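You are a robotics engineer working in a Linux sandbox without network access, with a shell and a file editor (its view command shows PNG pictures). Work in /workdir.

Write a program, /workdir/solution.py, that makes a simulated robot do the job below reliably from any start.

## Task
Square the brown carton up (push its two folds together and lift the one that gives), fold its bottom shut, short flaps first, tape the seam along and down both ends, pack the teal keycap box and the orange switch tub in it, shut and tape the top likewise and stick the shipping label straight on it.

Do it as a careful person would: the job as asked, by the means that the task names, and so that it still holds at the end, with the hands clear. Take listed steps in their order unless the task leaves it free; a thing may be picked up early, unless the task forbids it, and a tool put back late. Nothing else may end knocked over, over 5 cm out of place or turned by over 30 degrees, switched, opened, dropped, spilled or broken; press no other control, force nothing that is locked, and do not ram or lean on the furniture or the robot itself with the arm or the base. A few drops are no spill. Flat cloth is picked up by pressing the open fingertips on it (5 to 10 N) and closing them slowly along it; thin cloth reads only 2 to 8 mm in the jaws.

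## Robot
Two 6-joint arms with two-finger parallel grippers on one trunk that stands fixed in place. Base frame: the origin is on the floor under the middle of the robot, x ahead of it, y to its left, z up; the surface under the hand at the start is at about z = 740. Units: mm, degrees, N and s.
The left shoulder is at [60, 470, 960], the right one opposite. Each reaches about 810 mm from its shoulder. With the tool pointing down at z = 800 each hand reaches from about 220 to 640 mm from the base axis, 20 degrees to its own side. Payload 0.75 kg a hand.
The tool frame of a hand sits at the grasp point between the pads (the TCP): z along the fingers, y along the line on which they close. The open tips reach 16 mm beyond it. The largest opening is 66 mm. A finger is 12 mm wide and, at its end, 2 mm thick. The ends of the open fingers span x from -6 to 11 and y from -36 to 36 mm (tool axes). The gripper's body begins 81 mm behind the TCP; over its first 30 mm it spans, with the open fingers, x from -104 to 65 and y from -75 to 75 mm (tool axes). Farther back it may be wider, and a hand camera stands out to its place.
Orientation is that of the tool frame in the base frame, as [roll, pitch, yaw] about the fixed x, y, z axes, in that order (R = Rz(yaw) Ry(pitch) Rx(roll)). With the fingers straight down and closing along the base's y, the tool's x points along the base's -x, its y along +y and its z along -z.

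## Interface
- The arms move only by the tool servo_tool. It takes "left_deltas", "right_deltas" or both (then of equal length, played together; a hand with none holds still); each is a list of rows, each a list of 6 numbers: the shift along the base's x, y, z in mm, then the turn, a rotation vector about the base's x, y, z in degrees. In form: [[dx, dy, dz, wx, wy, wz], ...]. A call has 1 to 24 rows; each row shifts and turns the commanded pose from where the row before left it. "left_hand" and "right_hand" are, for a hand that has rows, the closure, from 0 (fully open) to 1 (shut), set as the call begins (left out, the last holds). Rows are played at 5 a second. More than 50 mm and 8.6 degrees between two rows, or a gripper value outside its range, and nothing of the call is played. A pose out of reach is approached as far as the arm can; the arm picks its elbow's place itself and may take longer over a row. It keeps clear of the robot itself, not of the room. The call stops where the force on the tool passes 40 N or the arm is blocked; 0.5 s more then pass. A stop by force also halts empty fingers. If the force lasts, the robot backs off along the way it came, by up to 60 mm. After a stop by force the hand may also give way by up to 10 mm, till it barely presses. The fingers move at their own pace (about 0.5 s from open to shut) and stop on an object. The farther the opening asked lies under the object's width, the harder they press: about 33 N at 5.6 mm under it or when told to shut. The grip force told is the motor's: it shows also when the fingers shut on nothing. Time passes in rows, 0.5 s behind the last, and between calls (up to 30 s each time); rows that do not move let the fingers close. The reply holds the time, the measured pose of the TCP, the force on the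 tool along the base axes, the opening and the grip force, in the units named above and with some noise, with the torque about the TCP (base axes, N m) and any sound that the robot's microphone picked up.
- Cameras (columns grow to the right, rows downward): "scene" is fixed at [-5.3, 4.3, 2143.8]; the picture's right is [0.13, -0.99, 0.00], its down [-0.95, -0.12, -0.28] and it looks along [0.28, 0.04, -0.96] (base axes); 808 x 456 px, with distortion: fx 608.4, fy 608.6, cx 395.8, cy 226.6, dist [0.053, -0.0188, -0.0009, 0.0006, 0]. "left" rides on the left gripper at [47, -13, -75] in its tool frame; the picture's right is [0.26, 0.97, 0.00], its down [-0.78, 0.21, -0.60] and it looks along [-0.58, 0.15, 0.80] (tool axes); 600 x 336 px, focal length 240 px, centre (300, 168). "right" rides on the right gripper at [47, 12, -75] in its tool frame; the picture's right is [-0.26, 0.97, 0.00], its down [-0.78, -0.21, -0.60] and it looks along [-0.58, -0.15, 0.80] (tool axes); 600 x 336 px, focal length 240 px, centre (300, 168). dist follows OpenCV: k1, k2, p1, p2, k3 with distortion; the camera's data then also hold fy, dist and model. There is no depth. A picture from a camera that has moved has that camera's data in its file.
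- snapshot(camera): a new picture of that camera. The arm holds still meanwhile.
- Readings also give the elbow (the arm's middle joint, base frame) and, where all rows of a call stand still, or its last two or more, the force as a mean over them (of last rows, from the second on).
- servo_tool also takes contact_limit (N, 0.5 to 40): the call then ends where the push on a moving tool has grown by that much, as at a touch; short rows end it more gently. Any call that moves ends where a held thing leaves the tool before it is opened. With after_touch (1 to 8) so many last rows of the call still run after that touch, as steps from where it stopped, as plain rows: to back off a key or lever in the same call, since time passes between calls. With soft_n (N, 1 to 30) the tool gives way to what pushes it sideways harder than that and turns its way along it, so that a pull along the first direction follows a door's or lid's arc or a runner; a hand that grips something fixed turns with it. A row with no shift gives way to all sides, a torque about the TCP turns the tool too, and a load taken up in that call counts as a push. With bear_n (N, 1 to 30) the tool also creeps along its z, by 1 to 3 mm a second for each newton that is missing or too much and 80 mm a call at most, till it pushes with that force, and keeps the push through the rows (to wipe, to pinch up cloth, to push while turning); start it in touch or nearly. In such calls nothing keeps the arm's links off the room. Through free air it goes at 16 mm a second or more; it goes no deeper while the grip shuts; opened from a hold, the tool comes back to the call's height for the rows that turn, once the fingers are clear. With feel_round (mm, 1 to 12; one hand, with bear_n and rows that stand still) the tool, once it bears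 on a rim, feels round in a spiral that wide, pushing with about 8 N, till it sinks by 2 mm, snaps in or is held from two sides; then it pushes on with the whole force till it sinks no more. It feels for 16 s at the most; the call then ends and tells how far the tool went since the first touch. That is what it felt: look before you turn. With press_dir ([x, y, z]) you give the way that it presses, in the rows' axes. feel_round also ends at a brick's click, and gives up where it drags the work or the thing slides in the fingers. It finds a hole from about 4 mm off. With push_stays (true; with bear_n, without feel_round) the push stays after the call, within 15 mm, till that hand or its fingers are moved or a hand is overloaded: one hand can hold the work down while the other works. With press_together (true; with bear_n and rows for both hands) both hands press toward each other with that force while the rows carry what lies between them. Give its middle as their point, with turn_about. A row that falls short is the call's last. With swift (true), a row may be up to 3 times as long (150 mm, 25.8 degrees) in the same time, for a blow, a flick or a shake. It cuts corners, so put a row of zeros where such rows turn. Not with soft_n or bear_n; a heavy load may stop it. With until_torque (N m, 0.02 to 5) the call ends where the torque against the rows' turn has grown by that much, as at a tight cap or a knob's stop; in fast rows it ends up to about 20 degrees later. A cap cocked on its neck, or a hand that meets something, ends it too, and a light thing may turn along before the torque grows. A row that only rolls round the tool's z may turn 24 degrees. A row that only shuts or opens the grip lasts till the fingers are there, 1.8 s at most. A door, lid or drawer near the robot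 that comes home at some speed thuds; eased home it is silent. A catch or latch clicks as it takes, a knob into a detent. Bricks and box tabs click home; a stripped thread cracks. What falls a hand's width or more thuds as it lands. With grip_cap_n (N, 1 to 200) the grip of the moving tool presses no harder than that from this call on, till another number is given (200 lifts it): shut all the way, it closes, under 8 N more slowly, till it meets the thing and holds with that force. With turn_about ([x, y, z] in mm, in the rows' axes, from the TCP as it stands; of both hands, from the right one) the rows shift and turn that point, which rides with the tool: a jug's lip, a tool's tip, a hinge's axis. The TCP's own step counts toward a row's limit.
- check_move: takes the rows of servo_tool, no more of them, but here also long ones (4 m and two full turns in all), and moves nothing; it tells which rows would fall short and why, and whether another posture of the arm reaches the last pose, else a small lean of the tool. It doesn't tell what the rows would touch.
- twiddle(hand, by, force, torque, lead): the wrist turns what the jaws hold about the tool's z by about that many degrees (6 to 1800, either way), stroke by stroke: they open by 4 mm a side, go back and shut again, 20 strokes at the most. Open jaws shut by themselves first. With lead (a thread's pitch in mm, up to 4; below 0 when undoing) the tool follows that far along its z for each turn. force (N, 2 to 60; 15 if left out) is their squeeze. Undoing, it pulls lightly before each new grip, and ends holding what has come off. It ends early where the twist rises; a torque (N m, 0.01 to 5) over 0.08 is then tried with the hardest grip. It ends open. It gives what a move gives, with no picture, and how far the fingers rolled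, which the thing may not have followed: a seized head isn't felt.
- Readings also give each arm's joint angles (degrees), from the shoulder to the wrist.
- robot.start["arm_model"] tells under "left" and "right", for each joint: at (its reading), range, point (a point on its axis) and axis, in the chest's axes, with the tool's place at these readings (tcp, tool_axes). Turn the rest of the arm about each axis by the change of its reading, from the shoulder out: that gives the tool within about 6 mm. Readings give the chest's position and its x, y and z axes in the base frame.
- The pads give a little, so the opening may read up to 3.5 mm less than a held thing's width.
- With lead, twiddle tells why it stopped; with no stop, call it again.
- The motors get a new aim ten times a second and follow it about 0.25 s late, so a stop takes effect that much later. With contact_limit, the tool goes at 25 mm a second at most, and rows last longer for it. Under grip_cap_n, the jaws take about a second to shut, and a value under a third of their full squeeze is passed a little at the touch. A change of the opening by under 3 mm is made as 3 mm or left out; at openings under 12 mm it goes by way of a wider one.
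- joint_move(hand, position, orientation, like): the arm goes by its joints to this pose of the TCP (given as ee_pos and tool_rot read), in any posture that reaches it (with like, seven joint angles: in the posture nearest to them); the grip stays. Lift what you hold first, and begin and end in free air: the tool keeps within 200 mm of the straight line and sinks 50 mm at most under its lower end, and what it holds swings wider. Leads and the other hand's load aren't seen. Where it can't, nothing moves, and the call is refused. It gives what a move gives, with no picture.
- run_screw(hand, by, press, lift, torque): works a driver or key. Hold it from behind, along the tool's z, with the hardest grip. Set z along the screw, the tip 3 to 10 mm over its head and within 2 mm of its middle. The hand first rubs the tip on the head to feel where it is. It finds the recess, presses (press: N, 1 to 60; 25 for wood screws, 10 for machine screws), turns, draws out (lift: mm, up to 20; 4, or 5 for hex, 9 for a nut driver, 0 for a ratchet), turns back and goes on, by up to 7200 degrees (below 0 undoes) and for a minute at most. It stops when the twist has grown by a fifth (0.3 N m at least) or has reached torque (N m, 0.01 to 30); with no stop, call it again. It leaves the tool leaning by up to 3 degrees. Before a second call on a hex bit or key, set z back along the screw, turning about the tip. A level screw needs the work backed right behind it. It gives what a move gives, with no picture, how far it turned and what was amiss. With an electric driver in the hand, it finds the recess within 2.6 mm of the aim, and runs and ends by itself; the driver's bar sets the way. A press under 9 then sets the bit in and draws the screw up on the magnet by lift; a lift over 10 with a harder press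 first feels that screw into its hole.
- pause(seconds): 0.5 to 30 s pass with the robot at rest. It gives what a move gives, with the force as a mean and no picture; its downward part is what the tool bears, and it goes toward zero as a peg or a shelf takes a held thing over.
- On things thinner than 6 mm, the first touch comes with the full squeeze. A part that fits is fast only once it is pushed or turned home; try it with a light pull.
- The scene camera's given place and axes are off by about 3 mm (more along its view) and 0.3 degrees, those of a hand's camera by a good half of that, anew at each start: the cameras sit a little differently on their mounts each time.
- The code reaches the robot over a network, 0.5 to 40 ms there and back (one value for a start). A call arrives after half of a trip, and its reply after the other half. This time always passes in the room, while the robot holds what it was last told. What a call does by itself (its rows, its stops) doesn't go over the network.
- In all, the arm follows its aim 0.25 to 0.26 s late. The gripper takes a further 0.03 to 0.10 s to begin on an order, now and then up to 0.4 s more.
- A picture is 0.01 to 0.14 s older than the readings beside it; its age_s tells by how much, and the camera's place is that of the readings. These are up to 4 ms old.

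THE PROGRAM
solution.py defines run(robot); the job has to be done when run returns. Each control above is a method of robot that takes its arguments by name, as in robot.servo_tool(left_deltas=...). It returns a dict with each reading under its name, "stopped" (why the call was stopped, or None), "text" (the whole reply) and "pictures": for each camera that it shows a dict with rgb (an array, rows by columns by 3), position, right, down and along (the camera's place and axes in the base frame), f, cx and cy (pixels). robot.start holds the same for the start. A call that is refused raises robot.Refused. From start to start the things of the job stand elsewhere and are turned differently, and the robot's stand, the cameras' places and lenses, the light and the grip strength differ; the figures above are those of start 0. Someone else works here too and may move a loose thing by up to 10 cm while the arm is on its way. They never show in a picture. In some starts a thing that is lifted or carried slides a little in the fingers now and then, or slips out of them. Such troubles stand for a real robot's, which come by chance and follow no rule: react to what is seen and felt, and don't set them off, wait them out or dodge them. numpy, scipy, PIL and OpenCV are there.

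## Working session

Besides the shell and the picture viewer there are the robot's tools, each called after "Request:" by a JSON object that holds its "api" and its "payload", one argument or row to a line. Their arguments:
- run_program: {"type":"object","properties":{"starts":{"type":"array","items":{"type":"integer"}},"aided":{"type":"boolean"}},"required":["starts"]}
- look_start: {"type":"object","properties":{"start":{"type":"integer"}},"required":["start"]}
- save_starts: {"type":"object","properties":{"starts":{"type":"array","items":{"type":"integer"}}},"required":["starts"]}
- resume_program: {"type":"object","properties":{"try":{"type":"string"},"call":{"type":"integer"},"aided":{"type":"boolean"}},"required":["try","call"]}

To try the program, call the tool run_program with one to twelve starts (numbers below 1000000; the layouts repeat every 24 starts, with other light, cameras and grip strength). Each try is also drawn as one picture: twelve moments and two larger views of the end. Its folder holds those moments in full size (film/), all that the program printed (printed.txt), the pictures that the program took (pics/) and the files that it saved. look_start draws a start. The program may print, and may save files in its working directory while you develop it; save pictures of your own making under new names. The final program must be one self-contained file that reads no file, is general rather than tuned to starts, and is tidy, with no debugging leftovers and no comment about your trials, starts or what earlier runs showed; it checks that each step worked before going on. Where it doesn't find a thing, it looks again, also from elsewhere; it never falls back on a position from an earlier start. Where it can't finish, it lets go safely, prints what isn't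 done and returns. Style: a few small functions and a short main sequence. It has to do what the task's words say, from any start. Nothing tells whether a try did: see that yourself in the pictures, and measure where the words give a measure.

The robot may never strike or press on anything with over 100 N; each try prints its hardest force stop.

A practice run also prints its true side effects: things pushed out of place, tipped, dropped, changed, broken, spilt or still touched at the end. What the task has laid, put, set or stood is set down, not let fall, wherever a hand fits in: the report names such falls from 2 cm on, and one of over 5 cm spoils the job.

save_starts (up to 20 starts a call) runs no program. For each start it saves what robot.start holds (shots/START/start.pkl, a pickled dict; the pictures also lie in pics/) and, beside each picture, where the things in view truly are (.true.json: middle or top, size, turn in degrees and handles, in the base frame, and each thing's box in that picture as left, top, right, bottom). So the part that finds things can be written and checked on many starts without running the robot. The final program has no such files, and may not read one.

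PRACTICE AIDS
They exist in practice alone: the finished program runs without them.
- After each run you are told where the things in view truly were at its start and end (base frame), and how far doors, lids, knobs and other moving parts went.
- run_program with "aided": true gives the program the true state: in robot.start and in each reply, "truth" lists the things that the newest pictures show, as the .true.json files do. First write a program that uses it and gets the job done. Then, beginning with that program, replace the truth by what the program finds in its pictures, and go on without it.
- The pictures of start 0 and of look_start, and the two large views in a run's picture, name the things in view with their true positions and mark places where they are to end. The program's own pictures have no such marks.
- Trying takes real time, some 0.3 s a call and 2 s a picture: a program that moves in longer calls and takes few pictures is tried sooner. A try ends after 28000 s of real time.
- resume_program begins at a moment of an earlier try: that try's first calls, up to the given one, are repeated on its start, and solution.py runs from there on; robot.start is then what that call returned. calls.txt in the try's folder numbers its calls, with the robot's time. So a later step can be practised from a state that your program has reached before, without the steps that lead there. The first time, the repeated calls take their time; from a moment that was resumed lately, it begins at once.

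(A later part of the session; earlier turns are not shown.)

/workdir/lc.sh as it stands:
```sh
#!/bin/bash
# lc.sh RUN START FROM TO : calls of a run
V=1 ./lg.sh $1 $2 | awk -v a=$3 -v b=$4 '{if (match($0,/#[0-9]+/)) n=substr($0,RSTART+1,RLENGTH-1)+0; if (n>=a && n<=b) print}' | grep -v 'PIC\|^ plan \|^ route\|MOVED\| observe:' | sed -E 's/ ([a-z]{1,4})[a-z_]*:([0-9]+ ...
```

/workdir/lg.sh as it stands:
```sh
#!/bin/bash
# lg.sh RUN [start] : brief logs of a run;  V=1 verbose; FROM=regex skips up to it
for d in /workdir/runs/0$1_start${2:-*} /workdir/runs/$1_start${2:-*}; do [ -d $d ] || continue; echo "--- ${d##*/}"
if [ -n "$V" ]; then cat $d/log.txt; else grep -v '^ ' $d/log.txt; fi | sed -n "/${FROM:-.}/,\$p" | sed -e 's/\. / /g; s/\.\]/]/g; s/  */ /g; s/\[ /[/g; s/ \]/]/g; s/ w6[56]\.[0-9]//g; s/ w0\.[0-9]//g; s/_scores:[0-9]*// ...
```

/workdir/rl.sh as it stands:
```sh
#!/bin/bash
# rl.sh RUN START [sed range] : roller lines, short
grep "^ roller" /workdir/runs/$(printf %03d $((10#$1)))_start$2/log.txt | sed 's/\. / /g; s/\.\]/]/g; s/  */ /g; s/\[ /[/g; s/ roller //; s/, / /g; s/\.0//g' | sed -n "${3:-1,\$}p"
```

```bash
cd /workdir; cat s2/e_see.py
```

```text
# ---------------------------------------------------------------- fitting shapes to the edges in pictures

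DIRECTIONS = 12


def edges(view):
    """For each direction in the picture, how clearly an edge runs that way at each pixel (0 to 1)."""
    lab = cv2.cvtColor(cv2.GaussianBlur(view.rgb.astype(np.float32) / 255, (0, 0), 0.8), cv2.COLOR_RGB2Lab)
    dx, dy = cv2.Sobel(lab, -1, 1, 0), cv2.Sobel(lab, -1, 0, 1)
    found = []
    for angle in np.arange(DIRECTIONS) * 180 / DIRECTIONS:
        line = np.zeros((9, 9), np.float32)
        for along in np.arange(-4, 4.1, 0.5):
            line[round(4 + along * sin(angle)), round(4 + along * cos(angle))] += 1 / 17
        across = cv2.filter2D(cv2.addWeighted(dy, cos(angle), dx, -sin(angle), 0), -1, line)
        found.append(np.sqrt(cv2.transform(across * across, np.ones((1, 3)))))
    found = np.array(found)
    grain = np.median(found)
    found = np.maximum(found - np.roll(found, DIRECTIONS // 2, 0), 0)
    return found / (found + 2 * grain + 3) * cv2.erode(view.free, np.ones((3, 3), np.uint8))


def widened(view, pixels):
    """The view's edges, spread over some pixels, less what is usual in their neighbourhood."""
    if 0 not in view.cache:
        view.cache[0] = edges(view)
    if pixels not in view.cache:
        disc = cv2.getStructuringElement(cv2.MORPH_ELLIPSE, (pixels // 2 * 2 + 1,) * 2)
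        wide = [cv2.GaussianBlur(cv2.dilate(layer, disc), (0, 0), pixels / 2) for layer in view.cache[0]]
        view.cache[pixels] = np.array([(layer - cv2.blur(layer, (20 + 4 * pixels,) * 2)) * view.free for layer in wide], np.float16)
    return view.cache[pixels]


def behind(points, eye, panels, sizes):
    """Which points the panels hide from an eye; a panel spans y and z of its frame."""
    hidden = np.zeros(points.shape[:-1], bool)
    for frames, (width, height) in zip(inverse(panels).swapaxes(0, 1), sizes):
        p, e = apply(frames, points), apply(frames, eye)[:, None]
        met = p + (e - p) * (p[..., :1] / (p[..., :1] - e[..., :1] + 1e-9))
        hidden |= ((p[..., 0] * e[..., 0] < 0) & (np.abs(p[..., 0]) > 2) & (np.abs(met[..., 1]) < width / 2)
                   & (np.abs(met[..., 2] - height / 2) < abs(height) / 2))
    return hidden


def support(views, dashes, panels, sizes, slack):
    """For each of several sets of dashes: how much edge lies under them, and how many of them are in sight."""
    total, seen, middles = np.zeros(len(dashes)), np.zeros(len(dashes)), dashes.mean(2)
    for view in views:
        reach = norm(middles[0].mean(0) - origin(view.pose))
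        maps = widened(view, max(1, round(slack * view.focal[0] / reach)))
        a, b = np.moveaxis(view.project(dashes), 2, 0)
        x, y = np.moveaxis(np.rint((a + b) / 2).astype(int), -1, 0)
        weight = np.minimum(norm(b - a) / 8, 1) * (x >= 0) * (y >= 0) * (x < maps.shape[2]) * (y < maps.shape[1])
        if len(sizes):
            few = slice(None if len(dashes) < 100 else 1)
            weight = weight * ~behind(middles[few], origin(view.pose), panels[few], sizes)
        x, y = x.clip(0, maps.shape[2] - 1), y.clip(0, maps.shape[1] - 1)
        way = np.rint(bearing(*np.moveaxis(b - a, -1, 0)) * DIRECTIONS / 180).astype(int) % DIRECTIONS
        total += (maps[way, y, x] * weight).sum(1)
        seen += (view.free[y, x] * weight).sum(1)
    return total, seen


def fit(views, model, guess, spans, groups=((0, 1, 2),), sizes=(), doubt=lambda tries: 0):
    """The parameters near a guess under which a model's dashes lie on edges, and how well they then do (0 to 1)."""
    best, chance = np.array(guess, float), np.random.default_rng(0)
    for share, slack in ((1, 6), (.4, 4), (.2, 2), (.08, 1), (.04, 1)):
        for group in map(list, groups):
            tries = np.tile(best, (60 if len(group) == 1 else 1200 if share == 1 else 300, 1))
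            tries[1:, group] += np.take(spans, group) * share * chance.uniform(-1, 1, (len(tries) - 1, len(group)))
            total, seen = support(views, *model(tries), sizes, slack)
            winner = (total - doubt(tries)).argmax()
            best = tries[winner]
    return best, total[winner] / (seen[winner] + 10)


def dashed(*lines, length=12):
    """Lines through corners, cut into dashes."""
    runs = [np.linspace(a, b, max(2, round(norm(np.subtract(b, a)) / length) + 1)) for line in lines for a, b in zip(line, line[1:])]
    return np.concatenate([np.stack([run[:-1], run[1:]], 1) for run in runs])


def placed(frames, dashes):
    return apply(frames, dashes.reshape(-1, 3)).reshape(len(frames), -1, 2, 3)


def rectangle(x0, x1, y0, y1, z):
    return vec((x0, x1, x1, x0, x0), (y0, y0, y1, y1, y0), z)


def circle(x, y, z, radius):
    angles = np.linspace(0, 360, max(13, radius // 2))
    return vec(x + radius * cos(angles), y + radius * sin(angles), z)


# ---------------------------------------------------------------- finding the things on the table

WOOD = vec(.70, .61, .47)
COLOURS = {"wood": ((33, .25, .5), (43, .38, .9)), "brown": ((27, .38, .4), (37, .52, .69)),
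           "orange": ((17, .58, .5), (29.5, 1, 2)), "teal": ((150, .18, .2), (197, 1, 2)),
           "blue": ((198, .25, .2), (240, 1, 2)), "white": ((0, 0, .62), (360, .19, 2))}

# A thing has coloured patches, further edges, marks that tell its two ends apart, and boxes that enclose it.
Thing = collections.namedtuple("Thing", "colours patches lines marks boxes")
FLAT, KEYCAPS, TUB, GUN, LABEL = "flat carton", "keycap box", "switch tub", "tape gun", "label"
THINGS = {
    FLAT: Thing(["brown"], [rectangle(-181, 181, -120, 120, 9)], [[(-181, y, 9), (181, y, 9)] for y in (-46, 46)],
                [[(x, y, 9), (x, 2.6 * y, 9)] for x in (-32, -28) for y in (-46, 46)], [((-181, -120, 0), (181, 120, 10))]),
    KEYCAPS: Thing(["teal", "white"], [rectangle(-65, 65, -25, 25, 32)], [rectangle(-65, 65, -25, 25, 0)], [],
                   [((-65, -25, 0), (65, 25, 32))]),
    TUB: Thing(["orange"], [circle(0, 0, 62, 27)], [], [], [((-25, -25, 0), (25, 25, 62))]),
    GUN: Thing(["blue"], [circle(35, 8, 55, 37), rectangle(-153, -22, -29, -8, 46)],
               [circle(35, 8, 55, 54), circle(142, -51, 55, 12)], [],
               [((-153, -32, 0), (0, -5, 46)), ((-20, -46, 0), (90, 63, 58)), ((90, -63, 0), (154, 20, 58))]),
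    LABEL: Thing(["white"], [rectangle(-50, 50, -38, 38, 75)], [], [rectangle(-26, 92, -60, 60, 75)],
                 [((-26, -60, 0), (92, 60, 75)), ((-50, -38, 72), (-26, 38, 75))])}


def balance(rig, views):
    """Set each camera's gains so that the table shows in its known colour."""
    for name in {view.name for view in views}:
        table = grid((310, -400), (600, 450), TABLE, 8)
        seen = np.concatenate([view.sample(view.rgb, table).reshape(-1, 3) for view in views if view.name == name]).astype(float)
        seen = seen[seen[:, 0] > 1.08 * seen[:, 2]]
        if len(seen) > 200:
            rig.gains[name] = WOOD / np.median(seen[seen.sum(1) >= np.median(seen.sum(1))], 0)


def merit(view, points):
    """How steeply and closely a view shows each of a grid of points, if at all."""
    rays = origin(view.pose) - points
    return view.sample(view.free, points) * view.focal[0] * unit(rays)[..., 2] ** 2 / norm(rays)


def votes(rig, views, colours, points):
    """For a grid of points, the share of the views in which they have one of some colours; NaN where none shows them."""
    coloured, seen = 0, 0
    for view in views:
        if view.name in rig.gains:
            hsv = cv2.cvtColor(np.float32(cv2.blur(view.rgb, (3, 3)) * rig.gains[view.name]), cv2.COLOR_RGB2HSV)
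            mask, weight = np.any([cv2.inRange(hsv, *COLOURS[colour]) for colour in colours], 0), merit(view, points) ** 2
            coloured, seen = coloured + weight * view.sample(np.float32(mask), points), seen + weight
    return np.float32(coloured / np.where(seen > 0, seen, np.nan))


def blob(rig, views, thing, low, high, base, cell=4):
    """How well the colours of a thing match between two corners, and at what place and turn they match best."""
    size = int(max(norm(patch[:, :2]).max() for patch in thing.patches) / cell) + 5
    points = grid(np.subtract(low, size * cell), np.add(high, size * cell), base + thing.patches[0][0, 2], cell)
    own, all_of_them = (votes(rig, views, colours, points) for colours in (thing.colours[:1], thing.colours))
    likely, spilling = np.nan_to_num((own + all_of_them) / 2, nan=0.35), np.nan_to_num(all_of_them)
    found = []
    for yaw in range(0, 360, 6):
        inside = np.zeros((2 * size + 1,) * 2, np.float32)
        cv2.fillPoly(inside, [np.int32(8 * (patch @ rot_z(-yaw)[:, :2] / cell + size)) for patch in thing.patches], 1, shift=3)
        around = cv2.dilate(inside, np.ones((9, 9))) - cv2.dilate(inside, np.ones((3, 3)))
        match = (cv2.filter2D(likely, -1, inside / inside.sum()) - cv2.filter2D(spilling, -1, around / around.sum()))[size:-size, size:-size]
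        found.append((match.max(), *points[size:-size, size:-size].reshape(-1, 3)[match.argmax(), :2], yaw))
    return max(found)


def find(rig, views, name, low=(230, -450), high=(720, 720), base=TABLE):
    """Where a thing lies between two corners, on the table or at another height; None if it does not show."""
    thing = THINGS[name]
    match, *guess = blob(rig, views, thing, low, high, base)
    dashes = dashed(*thing.patches, *thing.lines)
    views = sorted(views, key=lambda view: merit(view, apply(level(*guess, base), dashes)).mean())[-4:]
    best, quality = fit(views, lambda p: (placed(level(*p.T, base), dashes), None), guess, (14, 14, 8))
    ends = level(*best[:2], best[2] + vec(0, 180), base)
    found = ends[support(views, placed(ends, dashed(*thing.marks)), None, (), 3)[0].argmax() if thing.marks else 0]
    find_note(rig, name, match, guess, found, quality)  # DEV
    return found if match > 0.37 and quality > 0.14 else None


def find_furniture(rig, views):
    """The table, the robot's platform, the wall at the left and the leaflet that leans at the back."""
    points = grid((150, -500), (800, 900), TABLE, 4)
    bare, xs, ys = np.nan_to_num(votes(rig, views, ["wood", "brown"], points)), points[0, :, 0], points[:, 0, 1]
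    rig.edge = xs[(np.percentile(bare[ys < 400], 70, axis=0) > 0.4).argmax()]
    wall = ys[np.flatnonzero(np.percentile(bare[:, xs > rig.edge], 90, axis=1) > 0.25)[-1]]
    covered = np.percentile(bare[(ys > wall - 500) & (ys < wall - 300)], 70, axis=0) < 0.3
    back = xs[np.r_[np.flatnonzero(covered & (xs > rig.edge + 350)), -1][0]]
    log('furniture', rig.edge, wall, back)  # DEV
    rig.clutter = points[::2, ::2][cv2.blur(bare, (3, 3))[::2, ::2] < 0.35]
    rig.furniture = [block(np.eye(4), (rig.edge - 5, -900, 0), (1200, 900, TABLE)),
                     block(np.eye(4), (-300, -900, 0), (175, 900, 835)),
                     block(np.eye(4), (-300, wall + 10, 0), (1200, 1200, 2000)),
                     block(pose((back - 5, 0, TABLE), rot_y(15)), (0, wall - 700, 0), (200, wall, 290))]
    rig.furniture += [block(pose(shoulder(arm.side)), (-55, -55, -130), (55, 55, 45)) for arm in rig.arms]


def vantage(rig, arm, at, distance, tilts, ways=range(0, 360, 30), rolls=range(0, 360, 30)):
    """A pose from which an arm's camera shows a point above its fingers; a way is a bearing along which it looks."""
    tilt, way, roll = combinations(tilts, ways, rolls)
    axes = rot_z(way) @ rot_y(180 - tilt) @ rot_z(roll)
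    choices = pose(at - distance * axes[..., 2], axes @ rot_x(-17)) @ inverse(arm.eye)
    return best_poses(rig, arm, choices[:, None], [rig.carton.blocks() if rig.carton else []], OPEN)[0]


def views_from(rig, poses):
    """Pictures from the scene camera and from some hands at these poses."""
    travel(rig, poses, OPEN)
    rig.wait()
    return [View(rig)] + [View(rig, arm) for arm in poses]


def overviews(rig):
    """Pictures of all of the table that the arms reach, one after another."""
    for arm, x, y in ((rig.left, 470, 520), (rig.right, 430, -290), (rig.left, 470, 230), (rig.right, 450, -50)):
        yield views_from(rig, {arm: vantage(rig, arm, vec(x, y, TABLE), 390, (0, 15, 30))})
        park(rig, arm)


def locate(rig, name, views):
    """Find a thing again near its last place; failing that, look all over the table."""
    near, stray = origin(rig.places.get(name, np.eye(4))), 300 if name == FLAT else 140
    found = find(rig, views, name, near[:2] - stray, near[:2] + stray, near[2]) if name in rig.places else None
    if found is None:
        park(rig)
        found = find(rig, sum(overviews(rig), []), name)
    if found is None:
        raise Failed(f"the {name} is not to be seen")
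    rig.places[name] = found
    return found


def survey(rig):
    views = calibrate(rig)
    for more in itertools.islice(overviews(rig), 2):
        views += more[1:]
    balance(rig, views)
    find_furniture(rig, views)
    for name in THINGS:
        found = find(rig, views, name)
        rig.places[name] = locate(rig, name, views) if found is None else found


# ---------------------------------------------------------------- the standing carton

FAR, LEFT, NEAR, RIGHT = range(4)
UPRIGHT, UPSIDE_DOWN = 98, 170  # the height of the upper flaps when shut; upside down it stands on open flaps
FLAP = 74


class Carton:
    """The standing carton: its place, its height, how far it is out of square and the angles of its upper flaps."""

    def __init__(self, place, top, skew=0, flaps=(0, 0, 0, 0)):
        self.top, self.skew, self.flaps = top, skew, np.array(flaps, float)
        self.frame = level(*origin(place)[:2], yaw_of(place), TABLE + top)
        self.sizes = [(157, 6 - top), (218, 3 - top)] * 2 + [(146, FLAP), (214, FLAP)] * 2

    def panels(self, x, y, yaw, skew, *flaps):
        """Frames of the walls and of the flaps, with x outward and y along the hinge."""
        across = 77 * vec(sin(skew), cos(skew), 0)
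        hinges = [pose((107, 0, -6), rot_z(-skew)), pose(across - 3 * UP, rot_z(90)),
                  pose((-107, 0, -6), rot_z(180 - skew)), pose(-across - 3 * UP, rot_z(270))]
        hinges = [level(x, y, yaw, TABLE + self.top) @ hinge for hinge in hinges]
        return np.stack(hinges + [hinge @ pose(axes=rot_y(-angle)) for hinge, angle in zip(hinges, flaps)], -3)

    def state(self):
        return np.r_[origin(self.frame)[:2], yaw_of(self.frame), self.skew, self.flaps]

    def flap(self, which, angle):
        return self.panels(*self.state())[which] @ pose(axes=rot_y(-angle))

    def blocks(self, which=range(8)):
        frames = self.panels(*self.state())
        return [block(frames[i], (-2, -self.sizes[i][0] / 2, 0), (2, self.sizes[i][0] / 2, self.sizes[i][1])) for i in which]

    def model(self, states):
        frames, dashes = self.panels(*states.T), []
        for i, (width, height) in enumerate(self.sizes):
            outline = rectangle(0, height, -width / 2, width / 2, 2 * (i < 4))[:, ::-1]
            dashes.append(placed(frames[:, i], dashed(outline[:4] if i > 3 else np.roll(outline[:4], 1, 0))))
        return np.concatenate(dashes, 1), frames

    def fitted(self, views, shift, turn, skew, flaps):
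        def doubt(states):
            angles = states[:, 4:]
            return (8 * (1 - np.exp(-((angles - self.flaps) / 20) ** 2)) + np.maximum(angles - 92, 0)).sum(1)

        groups = [(0, 1, 2), (0, 1, 2, 3), (3,)] + [(4,), (5,), (6,), (7,)] * bool(flaps)
        state, quality = fit(views, self.model, self.state(), (shift, shift, turn, skew, *[flaps] * 4), groups, self.sizes, doubt)
        return type(self)(level(*state[:3]), self.top, state[3], state[4:]), quality

    def sought(self, views, skew=5):
        """The carton as some views show it, even if it has been moved; None if it does not fit them."""
        flaps, enough = (90, 0.2) if self.flaps.min() < 90 else (0, 0.17)
        found = [self.fitted(views, 25, 10, skew, flaps)]
        if found[0][1] < enough + 0.035:
            states = self.state() + np.random.default_rng(0).uniform(-1, 1, (16, 1500, 8)) * vec(190, 190, 60, 0, 0, 0, 0, 0)
            scores = np.array([support(views, self.model(some)[0], None, (), 9)[0] for some in states])
            hopeful = states.reshape(-1, 8)[np.argsort(-scores.ravel())[:60]]
            while len(hopeful) and len(found) < 6:
                found.append(type(self)(level(*hopeful[0, :3]), self.top, self.skew, self.flaps).fitted(views, 22, 10, skew, flaps))
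                hopeful = hopeful[norm(hopeful - hopeful[0]) > 25]
        carton, quality = max(found, key=lambda pair: pair[1])
        carton_note(self, carton, quality, len(views))  # DEV
        return carton if quality > enough else None


class LyingCarton(Carton):
    """The squared carton as it lies on a long wall. Its place is that of the middle of this wall."""

    def panels(self, x, y, yaw, *angles):
        frames = super().panels(0, 0, 0, *angles)
        hinge = level(x, y, yaw) @ pose((0, -47, 2), rot_x(90) @ rot_z(270))
        return (hinge @ inverse(frames[..., LEFT, :, :]))[..., None, :, :] @ frames


def views_of_carton(rig, distance=400, ways=(75, 90, 105)):
    """Pictures of the carton from above and from the sides of the hands that are empty."""
    at, arms = origin(rig.carton.frame) - 15 * UP, [arm for arm in rig.arms if not len(arm.held)]
    return views_from(rig, {arm: vantage(rig, arm, at, distance, (35, 45), np.multiply(ways, -arm.side)) for arm in arms})


def observe(rig, skew=5):
    """Look at the carton and bring what is known of it up to date. Returns the pictures."""
    for look in ((), (440, (45, 60))):
        views = views_of_carton(rig, *look)
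        found = rig.carton.sought(views, skew)
        if found:
            rig.carton = found
            return views
    raise Failed("the carton is not to be seen as it should be")
```

```bash
cd /workdir; ./rl.sh 96 4 '1,44p' | cut -c1-170; cat s2/z_dev.py | sed -n 1,138p | cut -c1-220
```

```text
import pickle, os, glob, inspect, time, traceback
np.set_printoptions(suppress=True, linewidth=250, precision=1)
START = int(os.getcwd().split('start')[-1]) if 'start' in os.getcwd() else -1
class D: last = {}; said = (); calls = 0; truth = None; known = {}; t = 0; pics = []; gauge = np.eye(4); pairs = []; extra = {}; rows = []
def log(*a):
    with open('log.txt', 'a') as f: print(*a, file=f)
SKIP = ('let_spring', 'pick_best', 'site_scores', 'better_site', 'vantage', 'approach', 'ask', 'play', 'follow', 'move', 'grip', 'wait', 'settle', 'travel', 'best_of', 'best_poses', 'best_axes', 'views_from', 'persist', 
def where():
    f = inspect.currentframe().f_back.f_back
    while f.f_back and (f.f_code.co_name in SKIP or f.f_code.co_name.startswith('<')): f = f.f_back
    return '%s:%d' % (f.f_code.co_name, f.f_lineno)
def tstate():
    T = {t['name']: t for t in D.truth or []}
    c = T.get('brown carton'); c = 'C%d,%d,%d ' % (*c['centre'][:2], c['yaw']) if c else ''
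    return c + ' '.join(''.join(w[0] for w in n.split()[2:]) + '=%d' % t['now'] for n, t in sorted(T.items()) if 'now' in t and abs(t['now']) > 3)
def note(rig, r, args):
    arms = [a for a in rig.arms if a.name + '_deltas' in args or args.get('hand') == a.name]
    s = ' #%d %s ' % (D.calls, where())
    for a in arms: s += '%s%s e%s F%s w%.1f ' % (a.name[0], np.int32(origin(a.pose)), np.int32(np.rint(difference(a.target, a.pose)[:3])), np.int32(r[a.name + '_ft_force']), a.opening); D.grip = max(getattr(D, 'grip', 0)
    for t in D.truth or []:
        if rig.left.weight and t['name'] == 'blue tape gun': s += 'slip%s ' % np.int32(np.rint(true_slip(rig, t)[0]))
    for t in D.truth or []:
        n = t['name']
        if 'centre' in t and n.split()[-1] in ('box', 'tub', 'gun', 'carton', 'feeder', 'wall'):
            if n in D.last and norm(np.subtract(t['centre'], D.last[n][0])) > 30 and abs(t['centre'][2] - D.last[n][0][2]) < 3 and not any(len(a.held) for a in rig.arms if norm(origin(a.pose) - t['centre']) < 120) and wh
                log('MOVED', n, D.last[n], t['centre'], '#%d' % D.calls, where(), [np.int32(origin(a.pose) - D.last[n][0]) for a in rig.arms]) if D.calls - D.last[n][1] < 4 and (not n.endswith('wall') or n.split()[-2] ==
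            D.last[n] = t['centre'], D.calls
    extra = [l for l in r['text'].split('\n') if not l.startswith(('left', 'right', 'chest', 't:', 'truth', 'stops so far', 'stopped in row'))]
    log(s, ('STOP ' + r['stopped'][:120]) if r['stopped'] else '', extra or '', tstate())
def keep(rig, v):
    D.pics.append(dict(cam=v.name, rgb=cv2.imencode('.jpg', v.rgb, [cv2.IMWRITE_JPEG_QUALITY, 97, cv2.IMWRITE_JPEG_SAMPLING_FACTOR, cv2.IMWRITE_JPEG_SAMPLING_FACTOR_444])[1], pose=v.pose, focal=v.focal, centre=v.centre, 
        q={a.name: a.q + a.offsets for a in rig.arms}, opening={a.name: a.opening for a in rig.arms}, truth=D.truth, call=D.calls, gauge=D.gauge, carton=rig.carton and (rig.carton.top, rig.carton.state()), view=v if len(
    log(' #%d PIC %d %s' % (D.calls, len(D.pics) - 1, v.name))
def plan_note(arm, scores): log(' ' * int(scores.max() > 3) + 'plan', where(), arm.name[0], round(scores.max()))
def route_note(arm, way, margin):
    if margin < 0 or len(way) > 1: log(' ' * int(margin >= 0) + 'route', where(), arm.name[0], len(way), round(margin))
def site_note(sites, score, needs):
    i = score.argmax(); log('site', where(), origin(sites[i])[:2], round(yaw_of(sites[i])), 'margins', [round(n(sites[i:i + 1]).max()) for n in needs], 'score', round(score[i]), 'here', round(score[0]))
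def trouble_note(step, trouble): log('TROUBLE', step.__name__, str(trouble)[:95], '#%d' % D.calls, [(f.name, f.lineno) for f in traceback.extract_tb(trouble.__traceback__) if f.name not in SKIP][-2:])
def true_place(T, name):
    if name == FLAT: t = T['brown carton inside']; return level(*t['top'][:2], t['yaw']) @ pose((75, 40, 0))
    t = T[{KEYCAPS: 'teal keycap box', TUB: 'orange switch tub', GUN: 'blue tape gun', LABEL: 'shipping label'}[name]]
    return level(*t['centre'][:2], t['yaw'] + 90 * (name == LABEL))
def find_note(rig, name, match, guess, found, quality):
    s = 'find %s m%.2f q%.2f %s %d' % (name, match, quality, np.int32(origin(found)[:2]), yaw_of(found))
    try:
        T = true_place(D.known, name); E = inverse(D.gauge @ T) @ found
        s += ' err %s %.1f' % (origin(E)[:2], 0 if name == TUB else wrap(yaw_of(E), 180 if name == KEYCAPS else 360))
        if len(D.pairs) < 5:
            D.pairs.append((origin(T), origin(found)))
            if len(D.pairs) == 5:
                a, b = np.array(D.pairs).transpose(1, 0, 2)
                p = least_squares(lambda p: (apply(level(*p, 0), a) - b).ravel(), [0, 0, 0], loss='soft_l1', f_scale=2); D.gauge = level(*p.x, 0); s += ' gauge %s res %s' % (p.x, norm(p.fun.reshape(-1, 3)))
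    except KeyError: pass
    log(s)
def true_state(K, guess, gauge):
    """x, y, yaw, skew, flaps of the standing carton; None if it does not stand"""
    c = {}
    for n, t in K.items():
        w = n.split()
        if n == 'brown carton':
            if abs(t['tilt'] - 90) > 12 or abs(t['foot_top_z'][1] - t['foot_top_z'][0] - 95) > 20: return None
            c['front'] = t['centre']
        elif n.endswith('wall'): c[w[2]] = t['centre']
        elif n.endswith('flap'): c.setdefault(w[2], t['pivot'])
    if len(c) < 3: return None
    c = {n: apply(gauge, p)[:2] for n, p in c.items()}
    for a, b, e, f in (('left', 'right', 'front', 'back'), ('right', 'left', 'front', 'back'), ('front', 'back', 'left', 'right'), ('back', 'front', 'left', 'right')):
        if a not in c: c[a] = c[e] + c[f] - c[b]
    yaw = guess + wrap(bearing(*(c['left'] - c['right'])) - guess, 180); mid = sum(c.values()) / 4
    skew = -wrap(bearing(*(c['front'] - c['back'])) - yaw - 90, 180); frame = level(*mid, yaw); flaps = np.full(4, np.nan)
    for n, t in K.items():
        if n.endswith('flap') and t['pivot'][2] > 825:
            p = apply(inverse(frame), apply(gauge, t['pivot'])); flaps[round(bearing(p[0] / 107, p[1] / 77) / 90) % 4] = t['now']
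    return np.r_[mid, yaw, skew, flaps]
def carton_note(old, c, quality, n):
    s = 'carton #%d P%d q%.2f %s' % (D.calls, len(D.pics) - n, quality, np.int32(np.rint(c.state())))
    t = true_state({t['name']: t for p in D.pics[-n:] for t in p['truth'] or []}, yaw_of(old.frame), D.gauge)
    D.pics[-1]['fit'] = c.state(), quality, t
    good = t is not None and quality > .235 and not (np.abs(t - c.state()) > (4, 4, 2.5, 5, 12, 8, 12, 8)).any()
    log(' ' * int(good and 0) + s, '' if t is None or good else 'true %s' % np.round(t))
    if isinstance(c, LyingCarton):
        K = {t['name']: t for p in D.pics[-3:] for t in p['truth'] or []}
        if 'brown carton back wall' in K: log('lying err', (apply(c.panels(*c.state())[RIGHT], (0, 0, -47)) - apply(D.gauge, K['brown carton back wall']['centre'])).round(), K['brown carton back wall']['now'] - 90)
def true_slip(rig, t):
    c, h = apply(D.gauge, [t['centre'], t['handles'][0]]); T = rig.left.pose
    G = lambda p: shifted(GUN_GRASP, (p[1], 0, p[2])) @ pose((0, 0, 0), rot_y(p[0]))
    r = least_squares(lambda p: np.r_[(apply(T @ inverse(G(p)), [(0, 0, 29), (-93, -17, 29)]) - [c, h]).ravel(), p[1] * .1, p[2] * .1], [0, 0, 0])
    return r.x, G(r.x)
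def gun_note(rig, grasp, quality):
    s = 'gun q%.2f %s' % (quality, difference(GUN_GRASP, grasp))
    if 'blue tape gun' in D.known: x, G = true_slip(rig, D.known['blue tape gun']); s += ' true %s roller err %s' % (x, apply(G @ inverse(grasp), ROLLER) - ROLLER)
    log(s)
def tape_note(rig, grasp, want):
    T = inverse(rig.carton.frame) @ rig.left.pose @ inverse(grasp); s = ''
    for t in D.truth or []:
        if t['name'] == 'blue tape gun':
            c, h = apply(inverse(rig.carton.frame) @ D.gauge, [t['centre'], t['handles'][0]]); u = unit(c - h); v = unit(np.cross((0, 1, 0), u))
            a = bearing(93, 17); x, y = cos(a) * u - sin(a) * v, sin(a) * u + cos(a) * v; s = 'T%s%d' % ((c + 142 * x - 51 * y).round(), round(bearing(-x[2], -x[0])))
    log(' roller', want, apply(T, ROLLER).round(), round(bearing(-T[2, 0], -T[0, 0])), s, 'w%.1f' % rig.left.opening)
class Counting:
    def __init__(s, robot): s._r = robot; s.start = robot.start; s.Refused = robot.Refused; D.truth = robot.start.get('truth'); D.known = {t['name']: t for t in D.truth or []}
    def __getattr__(s, name):
        def g(**kw):
            D.calls += 1; r = getattr(s._r, name)(**kw); D.truth = r.get('truth', D.truth); D.t = r.get('t', D.t)
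            D.known.update({t['name']: t for t in r.get('truth', [])})
            return r
        return g
def stage(rig, name, **extra):
    rig.wait(); log('== STAGE', name, 'call', D.calls, 't', round(D.t), 'cpu', round(time.process_time()), 'grip', getattr(D, 'grip', 0), 'MB', __import__('resource').getrusage(0).ru_maxrss // 1024)
    r = {k: v for k, v in rig.__dict__.items() if k not in ('robot', 'left', 'right', 'arms', 'carton')}
    pickle.dump(dict(name=name, step=D.step, call=D.calls, rig=r, arms=[a.__dict__ for a in rig.arms], carton=rig.carton and (rig.carton.top, rig.carton.state()), kind=type(rig.carton).__name__, known=D.known, gauge=D.ga
def restore(rig, d):
    rig.__dict__.update(d["rig"])
    for a, v in zip(rig.arms, d['arms']): a.__dict__.update(v)
    if d['carton']: top, p = d['carton']; rig.carton = globals()[d.get('kind', 'Carton')](level(*p[:3]), top, p[3], p[4:])
    D.known, D.gauge, D.calls, D.extra, D.pairs, D.step = d['known'], d['gauge'], d['call'], d['extra'], [0] * 5, d['step']
def run(robot):
    robot = Counting(robot); D.step = -1
    if robot.start['t'] > 0:
        robot.start = {**robot.start, 'pictures': pickle.load(open('/workdir/shots/0/start.pkl', 'rb'))['pictures']}
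    rig = Rig(robot)
    if robot.start['t'] > 0:
        f = min(sorted(glob.glob('/workdir/runs/*_start%d/state_*.pkl' % START))[::-1], key=lambda f: round(abs(float(f[:-4].split('_')[-1]) - robot.start['t']), 1))
        log('resumed', f, robot.start['t']); restore(rig, pickle.load(open(f, 'rb')))
    try:
        if 'experiment' in globals(): experiment(rig)
        else:
            for D.step in range(D.step + 1, LAST):
                persist(rig, STEPS[D.step], tries=TRIES); stage(rig, STEPS[D.step].__name__)
    except Failed as e: trouble_note(run, e); View(rig); View(rig, rig.left); View(rig, rig.right)
    except Exception: log('CRASH', traceback.format_exc())
    finally:
        for p in D.pics:
            v = p.pop('view'); p['pose'] = v.pose if v else p['pose']
        pickle.dump(dict(pics=D.pics), open('dump.pkl', 'wb'))
STEPS = [s for s, _ in STEPS] + [park]; LAST = len(STEPS); TRIES = 4sed: -e expression #1, char 6: extra characters after command
```

```bash
cd /workdir; ./rl.sh 96 4 1,46 | cut -c1-170; W=200 ./lc.sh 96 4 660 684 | cut -c1-200
```

```text
(-140 20 -4 0 0 '') [-139 4 15] -4 T[-141 0 14]-4 w21.9
(-130 -46 -4 0 0 '') [-130 4 -51] -4 T[-133 1 -53]-4 w21.9
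(-124 -46 1 0 4 '') [-113 2 -51] 0 T[-118 -1 -53]1 w21.9
(-113 -46 1 0 4 '') [-111 3 -52] 1 T[-118 -2 -54]2 w22.1
(-111 -28 1 0 4 '') [-111 4 -34] 2 T[-117 -3 -36]3 w22.2
(-111 -46 1 0 5 ' rip') [-115 2 -51] 4 T[-118 -7 -53]4 w22.9
(-115 -46 1 0 5.5 ' snap rip') [-115 2 -51] 2 T[-119 -4 -54]3 w23.6
(-115 -28 1 0 5.5 ' snap rip') [-116 2 -36] 1 T[-119 -6 -38]2 w24
(-116 -14 1 0 5.5 ' rip') [-116 2 -19] 1 T[-118 -5 -21]1 w24.4
(-119 -2 1 0 5.5 '') [-116 2 -6] 1 T[-118 -5 -8]1 w24.8
(-126 2 -4 0 0 '') [-123 3 -2] -4 T[-127 -0 -8]-4 w21.9
(-126 26 -4 0 0 '') [-122 4 19] -4 T[-127 1 13]-3 w21.9
(-94 26 -4 0 0 '') [-93 5 20] -4 T[-97 2 15]-3 w21.9
(-92 10 -4 9 0 ' rip') [-92 -1 12] -4 T[-93 3 8]-4 w21.9
(-75 9 0 12 1 ' rip') [-71 -2 12] 0 T[-72 -1 7]-1 w21.9
(-25 10 9 17 1 ' rip rip') [-23 -3 11] 9 T[-27 1 8]9 w21.9
(40 10 10 17 1 ' rip rip') [44 1 11] 10 T[40 5 7]10 w21.9
(85 10 11 17 1 ' rip') [90 0 11] 10 T[85 2 8]11 w21.9
(100 10 22 13 0 ' rip') [98 1 10] 22 T[91 5 7]22 w21.9
(112 12 42 3 0 '') [116 3 7] 42 T[107 7 8]43 w21.9
(126 4 56 0 0 '') [130 2 -1] 56 T[123 4 0]56 w21.9
(126 -12 56 0 0 ' rip') [130 2 -13] 56 T[123 3 -12]57 w21.9
(124 -14 56 0 -4 '') [130 0 -13] 57 T[123 1 -13]57 w21.9
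(124 -14 56 0 -4 '') [129 0 -13] 57 T[123 1 -13]57 w21.9
(124 -28 56 0 -4 '') [130 -3 -14] 57 T[124 3 -13]57 w21.9
(124 -14 56 0 -5 '') [127 0 -11] 57 T[122 2 -11]56 w22
(124 -14 56 0 -5 '') [127 0 -11] 57 T[122 2 -11]56 w22
(124 -28 56 0 -5 '') [129 -5 -14] 57 T[124 2 -13]57 w21.9
(124 -14 56 0 -6 '') [130 0 -13] 55 T[123 1 -12]55 w22.2
(124 -14 56 0 -6 '') [132 -1 -16] 53 T[124 2 -12]55 w22.7
(124 -28 56 0 -6 '') [132 -4 -17] 56 T[124 2 -13]57 w22.8
(124 -14 56 0 -7 '') [131 -0 -16] 55 T[123 2 -12]56 w23.4
(124 -14 56 0 -7 '') [132 -1 -16] 54 T[125 7 -13]55 w24.3
(124 -28 56 0 -7 '') [131 -3 -17] 56 T[124 8 -14]57 w24.3
(124 -14 56 0 -8 '') [129 -2 -14] 55 T[126 17 -14]55 w25.1
(124 -14 56 0 -8 '') [129 -1 -13] 55 T[128 22 -15]54 w25.5
(124 -28 56 0 -8 '') [128 -4 -14] 57 T[128 24 -14]56 w25.7
(-140 20 -4 0 0 '') [-138 4 17] -4 T[-140 1 14]-4 w21.9
(-130 -46 -4 0 0 '') [-129 5 -50] -4 T[-130 2 -53]-4 w21.9
(-124 -46 1 0 4 '') [-117 2 -50] 0 T[-121 0 -54]1 w22
(-117 -46 1 0 4 '') [-118 3 -51] 2 T[-120 -2 -54]2 w22.2
(-118 -28 1 0 4 '') [-122 1 -33] 4 T[-122 -4 -37]3 w22.8
(-122 -46 1 0 5 '') [-121 1 -50] 3 T[-121 -2 -54]2 w23.5
(-121 -46 1 0 5 '') [-122 4 -52] 2 T[-121 -0 -56]1 w24
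(-122 -28 1 0 5 '') [-122 3 -33] 1 T[-121 -1 -36]0 w24.1
(-122 -46 1 0 6 '') [-121 0 -48] 1 T[-123 -3 -52]1 w24.1
 #660 pres1896 r[423 -3 895] e[-3 -1 2] F[-6 -9 0] slip[4 -4 -2] btf=90 bw=91 ftf=90 ltf=90 lw=89
 #661 pres1898 r[423 -1 867] e[-4 0 2] F[1 2 3] slip[4 -4 -2] btf=90 bw=91 ftf=90 ltf=90 lw=89
 #662 pres1899 r[421 -4 851] e[-5 -2 -2] F[0 0 17] slip[4 -4 -2] btf=90 bw=91 ftf=90 ltf=90 lw=89
 #663 stag2370 slip[4 -4 -2] btf=90 bw=91 ftf=90 ltf=90 lw=89
== pinned call 663 t 1070 cpu 29 grip 20.7 MB 860
 #664 tape1953 l[535 154 1034] e[-5 -4 0] F[-8 1 4] w21.9 slip[3 -4 -2] ['heard: rip'] btf=90 bw=91 ftf=90 ltf=90 lw=88
 roller (100, 10, 22, 13, 0.0, ' rip') [98 1 10] 22 T[91 5 7]22 w21.9
 #665 tape1953 l[591 209 1008] e[-1 1 -4] F[-11 1 -3] w21.9 slip[3 -4 -2] btf=90 bw=91 ftf=90 ltf=90 lw=88
 roller (112, 12, 42, 3, 0.0, '') [116 3 7] 42 T[107 7 8]43 w21.9
 #666 tape1953 l[628 244 972] e[0 1 -4] F[-15 1 -4] w21.9 slip[4 -5 -2] btf=90 bw=91 ftf=90 ltf=90 lw=88
 roller (126, 4, 56, 0, 0.0, '') [130 2 -1] 56 T[123 4 0]56 w21.9
 #667 tape1953 l[629 246 958] e[0 2 -2] F[1 0 0] w21.9 slip[4 -5 -2] ['heard: rip'] btf=90 bw=91 ftf=90 ltf=90 lw=88
 roller (126, -12, 56, 0, 0.0, ' rip') [130 2 -13] 56 T[123 3 -12]57 w21.9
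 #668 pres1927 l[630 246 957] e[3 4 -1] F[12 3 -1] w21.9 slip[4 -5 -1] btf=90 bw=91 ftf=90 ltf=90 lw=88
 roller (124, -14, 56, 0, -4.0, '') [130 0 -13] 57 T[123 1 -13]57 w21.9
 #669 pres1927 l[630 246 957] e[3 4 -1] F[11 3 -1] w21.9 slip[4 -5 -2] btf=90 bw=91 ftf=90 ltf=90 lw=88
 roller (124, -14, 56, 0, -4.0, '') [129 0 -13] 57 T[123 1 -13]57 w21.9
 #670 pres1927 l[631 247 955] e[4 4 11] F[7 3 5] w21.9 slip[2 -5 -2] btf=90 bw=91 ftf=90 ltf=90 lw=88
 roller (124, -28, 56, 0, -4.0, '') [130 -3 -14] 57 T[124 3 -13]57 w21.9
 #671 pres1927 l[628 244 959] e[1 2 1] F[4 3 -6] w22.0 slip[3 -5 -2] btf=90 bw=91 ftf=90 ltf=90 lw=88
 roller (124, -14, 56, 0, -5.0, '') [127 0 -11] 57 T[122 2 -11]56 w22.0
 #672 pres1927 l[628 244 960] e[1 2 2] F[4 3 -6] w22.0 slip[3 -5 -2] btf=90 bw=91 ftf=90 ltf=90 lw=88
 roller (124, -14, 56, 0, -5.0, '') [127 0 -11] 57 T[122 2 -11]56 w22.0
 #673 pres1927 l[631 246 955] e[4 4 11] F[3 4 6] w21.9 slip[2 -5 -1] btf=90 bw=91 ftf=90 ltf=90 lw=88
 roller (124, -28, 56, 0, -5.0, '') [129 -5 -14] 57 T[124 2 -13]57 w21.9
 #674 pres1927 l[627 243 960] e[0 1 3] F[4 3 -6] w22.2 slip[3 -5 -1] btf=90 bw=91 ftf=90 ltf=90 lw=88
 roller (124, -14, 56, 0, -6.0, '') [130 0 -13] 55 T[123 1 -12]55 w22.2
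 #675 pres1927 l[627 241 962] e[0 -1 4] F[-9 4 0] w22.7 slip[3 -5 -1] btf=90 bw=91 ftf=90 ltf=90 lw=88
 roller (124, -14, 56, 0, -6.0, '') [132 -1 -16] 53 T[124 2 -12]55 w22.7
 #676 pres1927 l[632 246 954] e[5 4 11] F[-5 5 1] w22.8 slip[2 -5 -1] btf=90 bw=91 ftf=90 ltf=90 lw=88
 roller (124, -28, 56, 0, -6.0, '') [132 -4 -17] 56 T[124 2 -13]57 w22.8
 #677 pres1927 l[629 243 958] e[1 1 0] F[5 4 -7] w23.4 slip[3 -5 -1] btf=90 bw=91 ftf=90 ltf=90 lw=88
 roller (124, -14, 56, 0, -7.0, '') [131 -0 -16] 55 T[123 2 -12]56 w23.4
 #678 pres1927 l[628 242 960] e[1 0 2] F[-9 6 -1] w24.3 slip[2 -5 -3] btf=90 bw=91 ftf=90 ltf=90 lw=88
 roller (124, -14, 56, 0, -7.0, '') [132 -1 -16] 54 T[125 7 -13]55 w24.3
 #679 pres1927 l[631 246 954] e[4 4 10] F[7 5 4] w24.3 slip[1 -6 -2] btf=90 bw=91 ftf=90 ltf=90 lw=88
 roller (124, -28, 56, 0, -7.0, '') [131 -3 -17] 56 T[124 8 -14]57 w24.3
 #680 pres1927 l[628 242 959] e[1 0 2] F[16 3 -7] w25.1 slip[-1 -6 -3] btf=90 bw=91 ftf=90 ltf=90 lw=88
 roller (124, -14, 56, 0, -8.0, '') [129 -2 -14] 55 T[126 17 -14]55 w25.1
 #681 pres1927 l[627 242 960] e[0 0 2] F[-4 4 -3] w25.5 slip[-3 -6 -3] btf=90 bw=91 ftf=90 ltf=90 lw=88
 roller (124, -14, 56, 0, -8.0, '') [129 -1 -13] 55 T[128 22 -15]54 w25.5
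 #682 pres1927 l[630 245 956] e[3 2 12] F[9 6 6] w25.7 slip[-4 -6 -3] btf=90 bw=91 ftf=90 ltf=90 lw=88
 roller (124, -28, 56, 0, -8.0, '') [128 -4 -14] 57 T[128 24 -14]56 w25.7
TROUBLE tape_seam the tape does not catch on the carton #682 [('tape_far_end', 1954), ('catch', 1935)]
 #683 with1056 l[629 245 1023] e[-1 0 -3] F[1 0 -8] w25.7 slip[-4 -7 -5] btf=90 bw=91 ftf=90 ltf=90 lw=88
 #684 with1056 r[406 -24 918] e[-5 1 1] F[6 9 0] slip[-4 -7 -4] btf=90 bw=91 ftf=90 ltf=90 lw=88
```

```bash
cd /workdir; ls runs/096_start4 runs/096_start4/film; grep -n "^find\|^site\|^carton\|^furn" runs/095_start4/log.txt | head -12;  grep -n "^site\|^carton" runs/096_start4/log.txt | head -30; cat sh.py; grep -n "PIC" runs/096_start4/log.txt | sed -n 20,45p | tr '\n' ' '
```

```text
runs/096_start4:
calls.txt
dump.pkl
film
film.png
log.txt
pics
printed.txt
solution.py
state_1017.90.pkl
state_1069.50.pkl
state_1210.80.pkl
state_922.80.pkl

runs/096_start4/film:
00_0s.png
01_95s.png
02_196s.png
03_380s.png
04_720s.png
05_901s.png
06_1081s.png
07_1222s.png
08_1349s.png
09_1393s.png
10_1441s.png
11_1465s.png
71:furniture 306.0 644.0 746.0
72:find flat carton m0.90 q0.25 [497 219] -54 err [5.5 4.5] -0.9
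73:find keycap box m0.75 q0.32 [ 417 -231] -143 err [-5.3  3.8] 0.0
74:find switch tub m0.75 q0.45 [464 -50] -10 err [-7.4 -0.4] 0.0
75:find tape gun m0.72 q0.39 [513 538] 11 err [ 9.2 -0.5] 0.1
76:find label m0.87 q0.54 [ 640 -121] -10 err [6.1 1.9] 0.2 gauge [ 7.1  1.4 -0.2] res [2.1 0.3 0.5 1.3 1. ]
84:find keycap box m0.58 q0.22 [ 418 -229] -143 err [-2.1 -1.3] 0.7
105:find switch tub m0.77 q0.29 [464 -50] 0 err [-0.3  0.2] 0.0
129:find flat carton m0.89 q0.26 [499 221] -53 err [0.8 1.5] 1.0
130:site squaring_scores:1283 [411.  55.] -100 margins [15, 18, 11, 11] score 7 here -1014
144:find flat carton m0.90 q0.28 [490 147] -58 err [1.3 2.1] 0.6
145:site squaring_scores:1283 [411.  55.] -100 margins [15, 18, 11, 11] score 7 here -1012
22:carton #515 P0 q0.37 [408  39  13  -2  57 -37  56 -39] 
23:site folding_scores:1722 [406.  50.] 26 margins [14] score 9 here 4
39:carton #527 P3 q0.35 [408  49  25  -3  57 -37  55 -39] 
40:site folding_scores:1722 [406.  50.] 26 margins [14] score 9 here 9
61:carton #543 P6 q0.32 [406  51  26  -2  56 -15  54 -13] 
62:site folding_scores:1722 [406.  50.] 26 margins [14] score 9 here 9
107:carton #579 P9 q0.36 [413  51  22   2  87  53  84  45] 
110:site taping_scores:1786 [406.  35.] 44 margins [17, 17] score 9 here -1005
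128:carton #592 P12 q0.35 [436  70  44  -1  91  52  86  43] 
129:site taping_scores:1786 [406.  35.] 44 margins [17, 17] score 9 here 2
146:carton #604 P15 q0.35 [435  70  44  -4  92  52  86  43] 
147:site taping_scores:1786 [406.  35.] 44 margins [17, 17] score 9 here 6
191:carton #639 P24 q0.23 [432  69  44   3  90  90  90  90] true [436.  68.  45.  -1.  90.  90.  90.  90.]
295:carton #700 P27 q0.28 [434  63  43   0  84  63  81  42] true [433.  62.  43.  -1.  90.  90.  90.  90.]
296:site taping_scores:1786 [406.  35.] 44 margins [17, 17] score 9 here 3
313:carton #712 P30 q0.26 [433  66  44  -1  83  65  82  41] true [432.  65.  44.  -1.  90.  90.  90.  90.]
314:site taping_scores:1786 [406.  35.] 44 margins [17, 17] score 9 here 6
359:carton #749 P39 q0.22 [413  86  43  -1  90  90  90  90] true [432.  66.  44.  -1.  nan  90.  90.  90.]
416:carton #785 P42 q0.31 [427  49  42  -1  83  60  85  34] true [425.  48.  41.  -1.  90.  90.  90.  90.]
417:site folding_scores:1722 [406.  50.] 26 margins [14] score 9 here -1007
433:carton #797 P45 q0.27 [426  49  41  -3  83  65  84  27] true [425.  48.  41.  -1.  90.  90.  90.  90.]
434:site folding_scores:1722 [406.  50.] 26 margins [14] score 9 here -1007
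450:carton #809 P48 q0.27 [426  49  42   0  83  64  81  26] true [425.  48.  41.  -1.  90.  90.  90.  90.]
451:site folding_scores:1722 [406.  50.] 26 margins [14] score 9 here -1007
467:carton #821 P51 q0.27 [426  49  41  -1  84  66  81  26] true [425.  48.  41.  -1.  90.  90.  90.  90.]
468:site folding_scores:1722 [406.  50.] 26 margins [14] score 9 here -1007
484:carton #833 P54 q0.27 [427  49  41  -2  84  64  81  27] true [425.  48.  41.  -1.  90.  90.  90.  90.]
485:site folding_scores:1722 [406.  50.] 26 margins [14] score 9 here -1007
501:carton #845 P57 q0.27 [426  49  41  -1  84  65  81  28] true [425.  48.  41.  -1.  90.  90.  90.  90.]
515:carton #855 P60 q0.28 [427  49  41  -2  85  65  83  23] true [425.  48.  41.  -1.  90.  90.  90.  90.]
# sh.py RUN_START indices [cols scale] : montage of a run's pictures; env M=1 draws the carton known at the next picture; Z zooms the scene
import os
from off import *
a=sys.argv[1:]; n,s=a[0].split('_'); d='runs/%03d_start%s'%(int(n),s); P=pickle.load(open(d+'/dump.pkl','rb'))['pics']
idx=eval('list(range(len(P)))[%s]'%a[1]) if ':' in a[1] else eval('[%s]'%a[1])
cols=int(a[2]) if len(a)>2 else 3; sc=float(a[3]) if len(a)>3 else .9; o=[]; rig=fake_rig()
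for i,v in zip(idx,views_of(d,rig,idx)):
    dashes=None
    if os.environ.get('M'):
        nxt=next((p['carton'] for p in P[i+1:] if p['carton'] and p['call']>P[i]['call']+3),P[-1]['carton']); top,p=nxt
        dashes=Carton(level(*p[:3]),top).model(p[None])[0][0]
    im=draw(v,dashes,mask=False)
    if v.name=='scene':
        c=v.project(vec(400,60,860)); k=v.focal[0]/norm(origin(v.pose)-[400,60,860])*float(os.environ.get('Z',1.5))
        im=cv2.warpAffine(im,np.array([[k,0,c[0]-300*k],[0,k,c[1]-168*k]]),(600,336),flags=cv2.INTER_CUBIC|cv2.WARP_INVERSE_MAP)
    o.append(im)
cv2.imwrite('v/a.png',mont(o,cols,sc,['%d %s #%d'%(i%len(P),P[i]['cam'],P[i]['call']) for i in idx]))
152: #609 PIC 19 left 171: #625 PIC 20 scene 172: #626 PIC 21 right 176: #629 PIC 22 scene 177: #630 PIC 23 right 188: #637 PIC 24 scene 189: #638 PIC 25 right 190: #639 PIC 26 left 292: #698 PIC 27 scene 293: #699 PIC 28 left 294: #700 PIC 29 right 310: #710 PIC 30 scene 311: #711 PIC 31 left 312: #712 PIC 32 right 318: #716 PIC 33 scene 319: #717 PIC 34 left 337: #733 PIC 35 scene 338: #734 PIC 36 right 342: #737 PIC 37 scene 343: #738 PIC 38 right 356: #747 PIC 39 scene 357: #748 PIC 40 right 358: #749 PIC 41 left 413: #783 PIC 42 scene 414: #784 PIC 43 left 415: #785 PIC 44 right 
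```

View /workdir/runs/096_start4/film/06_1081s.png

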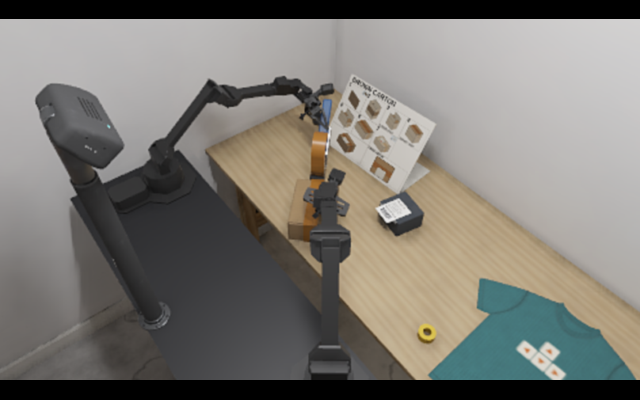

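```bash
cd /workdir; for s in 1 5; do ./rl.sh 95 $s | grep -n "" | awk -F: '/\(100 10 22/{f=1} f{print} /\(155 30/{f=0}' | tail -16 | cut -c1-120; echo; done; python3 sh.py 96_4 27:30 3 .9
```

```text
30:(124 -52 42 0 -4 '') [125 2 -54] 42 T[123 6 -56]42 w22.3
31:(124 -52 36 0 -4 ' snap') [130 -0 -55] 35 T[125 6 -55]36 w22.6
32:(150 -50 35 0 0 '') [151 2 -49] 35 T[163 8 -56]31 w22.6
33:(155 30 10 0 0 '') [155 1 27] 10 T[163 -1 25]7 w22
51:(100 10 22 13 0 ' rip') [95 0 10] 22 T[94 1 7]22 w21.7
52:(112 12 42 3 0 '') [115 1 7] 41 T[111 3 6]41 w21.7
53:(126 4 56 0 0 '') [127 0 2] 56 T[122 -0 2]56 w21.7
54:(126 -12 56 0 0 '') [126 2 -15] 56 T[123 3 -18]55 w21.7
55:(124 -14 56 0 -4 '') [124 0 -18] 56 T[122 -1 -21]55 w21.7
56:(124 -14 56 0 -4 '') [124 0 -17] 56 T[122 -1 -21]55 w21.7
57:(124 -28 56 0 -4 ' rip') [124 -1 -27] 56 T[123 -1 -32]55 w21.7
58:(124 -40 56 0 -5.5 '') [127 -1 -43] 55 T[122 -1 -42]56 w22
59:(124 -52 56 0 -5.5 ' rip') [125 -3 -49] 56 T[122 -3 -50]56 w22
60:(124 -52 48 0 -4 ' snap rip') [126 -2 -51] 48 T[123 -1 -53]48 w22
61:(150 -50 35 0 0 '') [150 1 -52] 35 T[153 3 -57]33 w22
62:(155 30 10 0 0 '') [154 1 29] 10 T[158 4 26]8 w22

30:(155 30 10 0 0 '') [155 3 24] 10 T[161 -4 22]8 w22.1
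48:(100 10 22 13 0 ' rip') [100 3 8] 21 T[97 4 7]22 w21.8
49:(112 12 42 3 0 '') [116 4 4] 41 T[113 4 5]42 w21.8
50:(126 4 56 0 0 '') [127 2 -1] 56 T[123 1 2]57 w21.8
51:(126 -12 56 0 0 '') [127 3 -16] 56 T[125 3 -16]56 w21.8
52:(124 -14 56 0 -4 '') [124 3 -18] 56 T[121 1 -17]57 w21.8
53:(124 -14 56 0 -4 '') [124 3 -18] 56 T[121 1 -17]57 w21.8
54:(124 -28 56 0 -4 '') [124 1 -29] 56 T[122 0 -29]56 w21.8
55:(124 -14 56 0 -5 ' rip') [128 4 -31] 52 T[122 -1 -28]54 w22.5
56:(124 -40 56 0 -5.5 '') [125 -1 -41] 56 T[122 -4 -39]57 w22.5
57:(124 -52 56 0 -5.5 ' rip snap rip') [127 -1 -55] 56 T[122 -4 -51]57 w22.7
58:(124 -52 48 0 -4 '') [128 1 -57] 48 T[124 -4 -56]48 w22.8
59:(124 -52 42 0 -4 '') [130 0 -55] 41 T[123 -3 -54]43 w23
60:(124 -52 36 0 -4 ' snap') [131 1 -54] 36 T[125 -2 -53]37 w23
61:(150 -50 35 0 0 '') [151 2 -53] 35 T[157 -7 -58]32 w22.4
62:(155 30 10 0 0 '') [157 -0 28] 10 T[162 -12 25]8 w22.3
```

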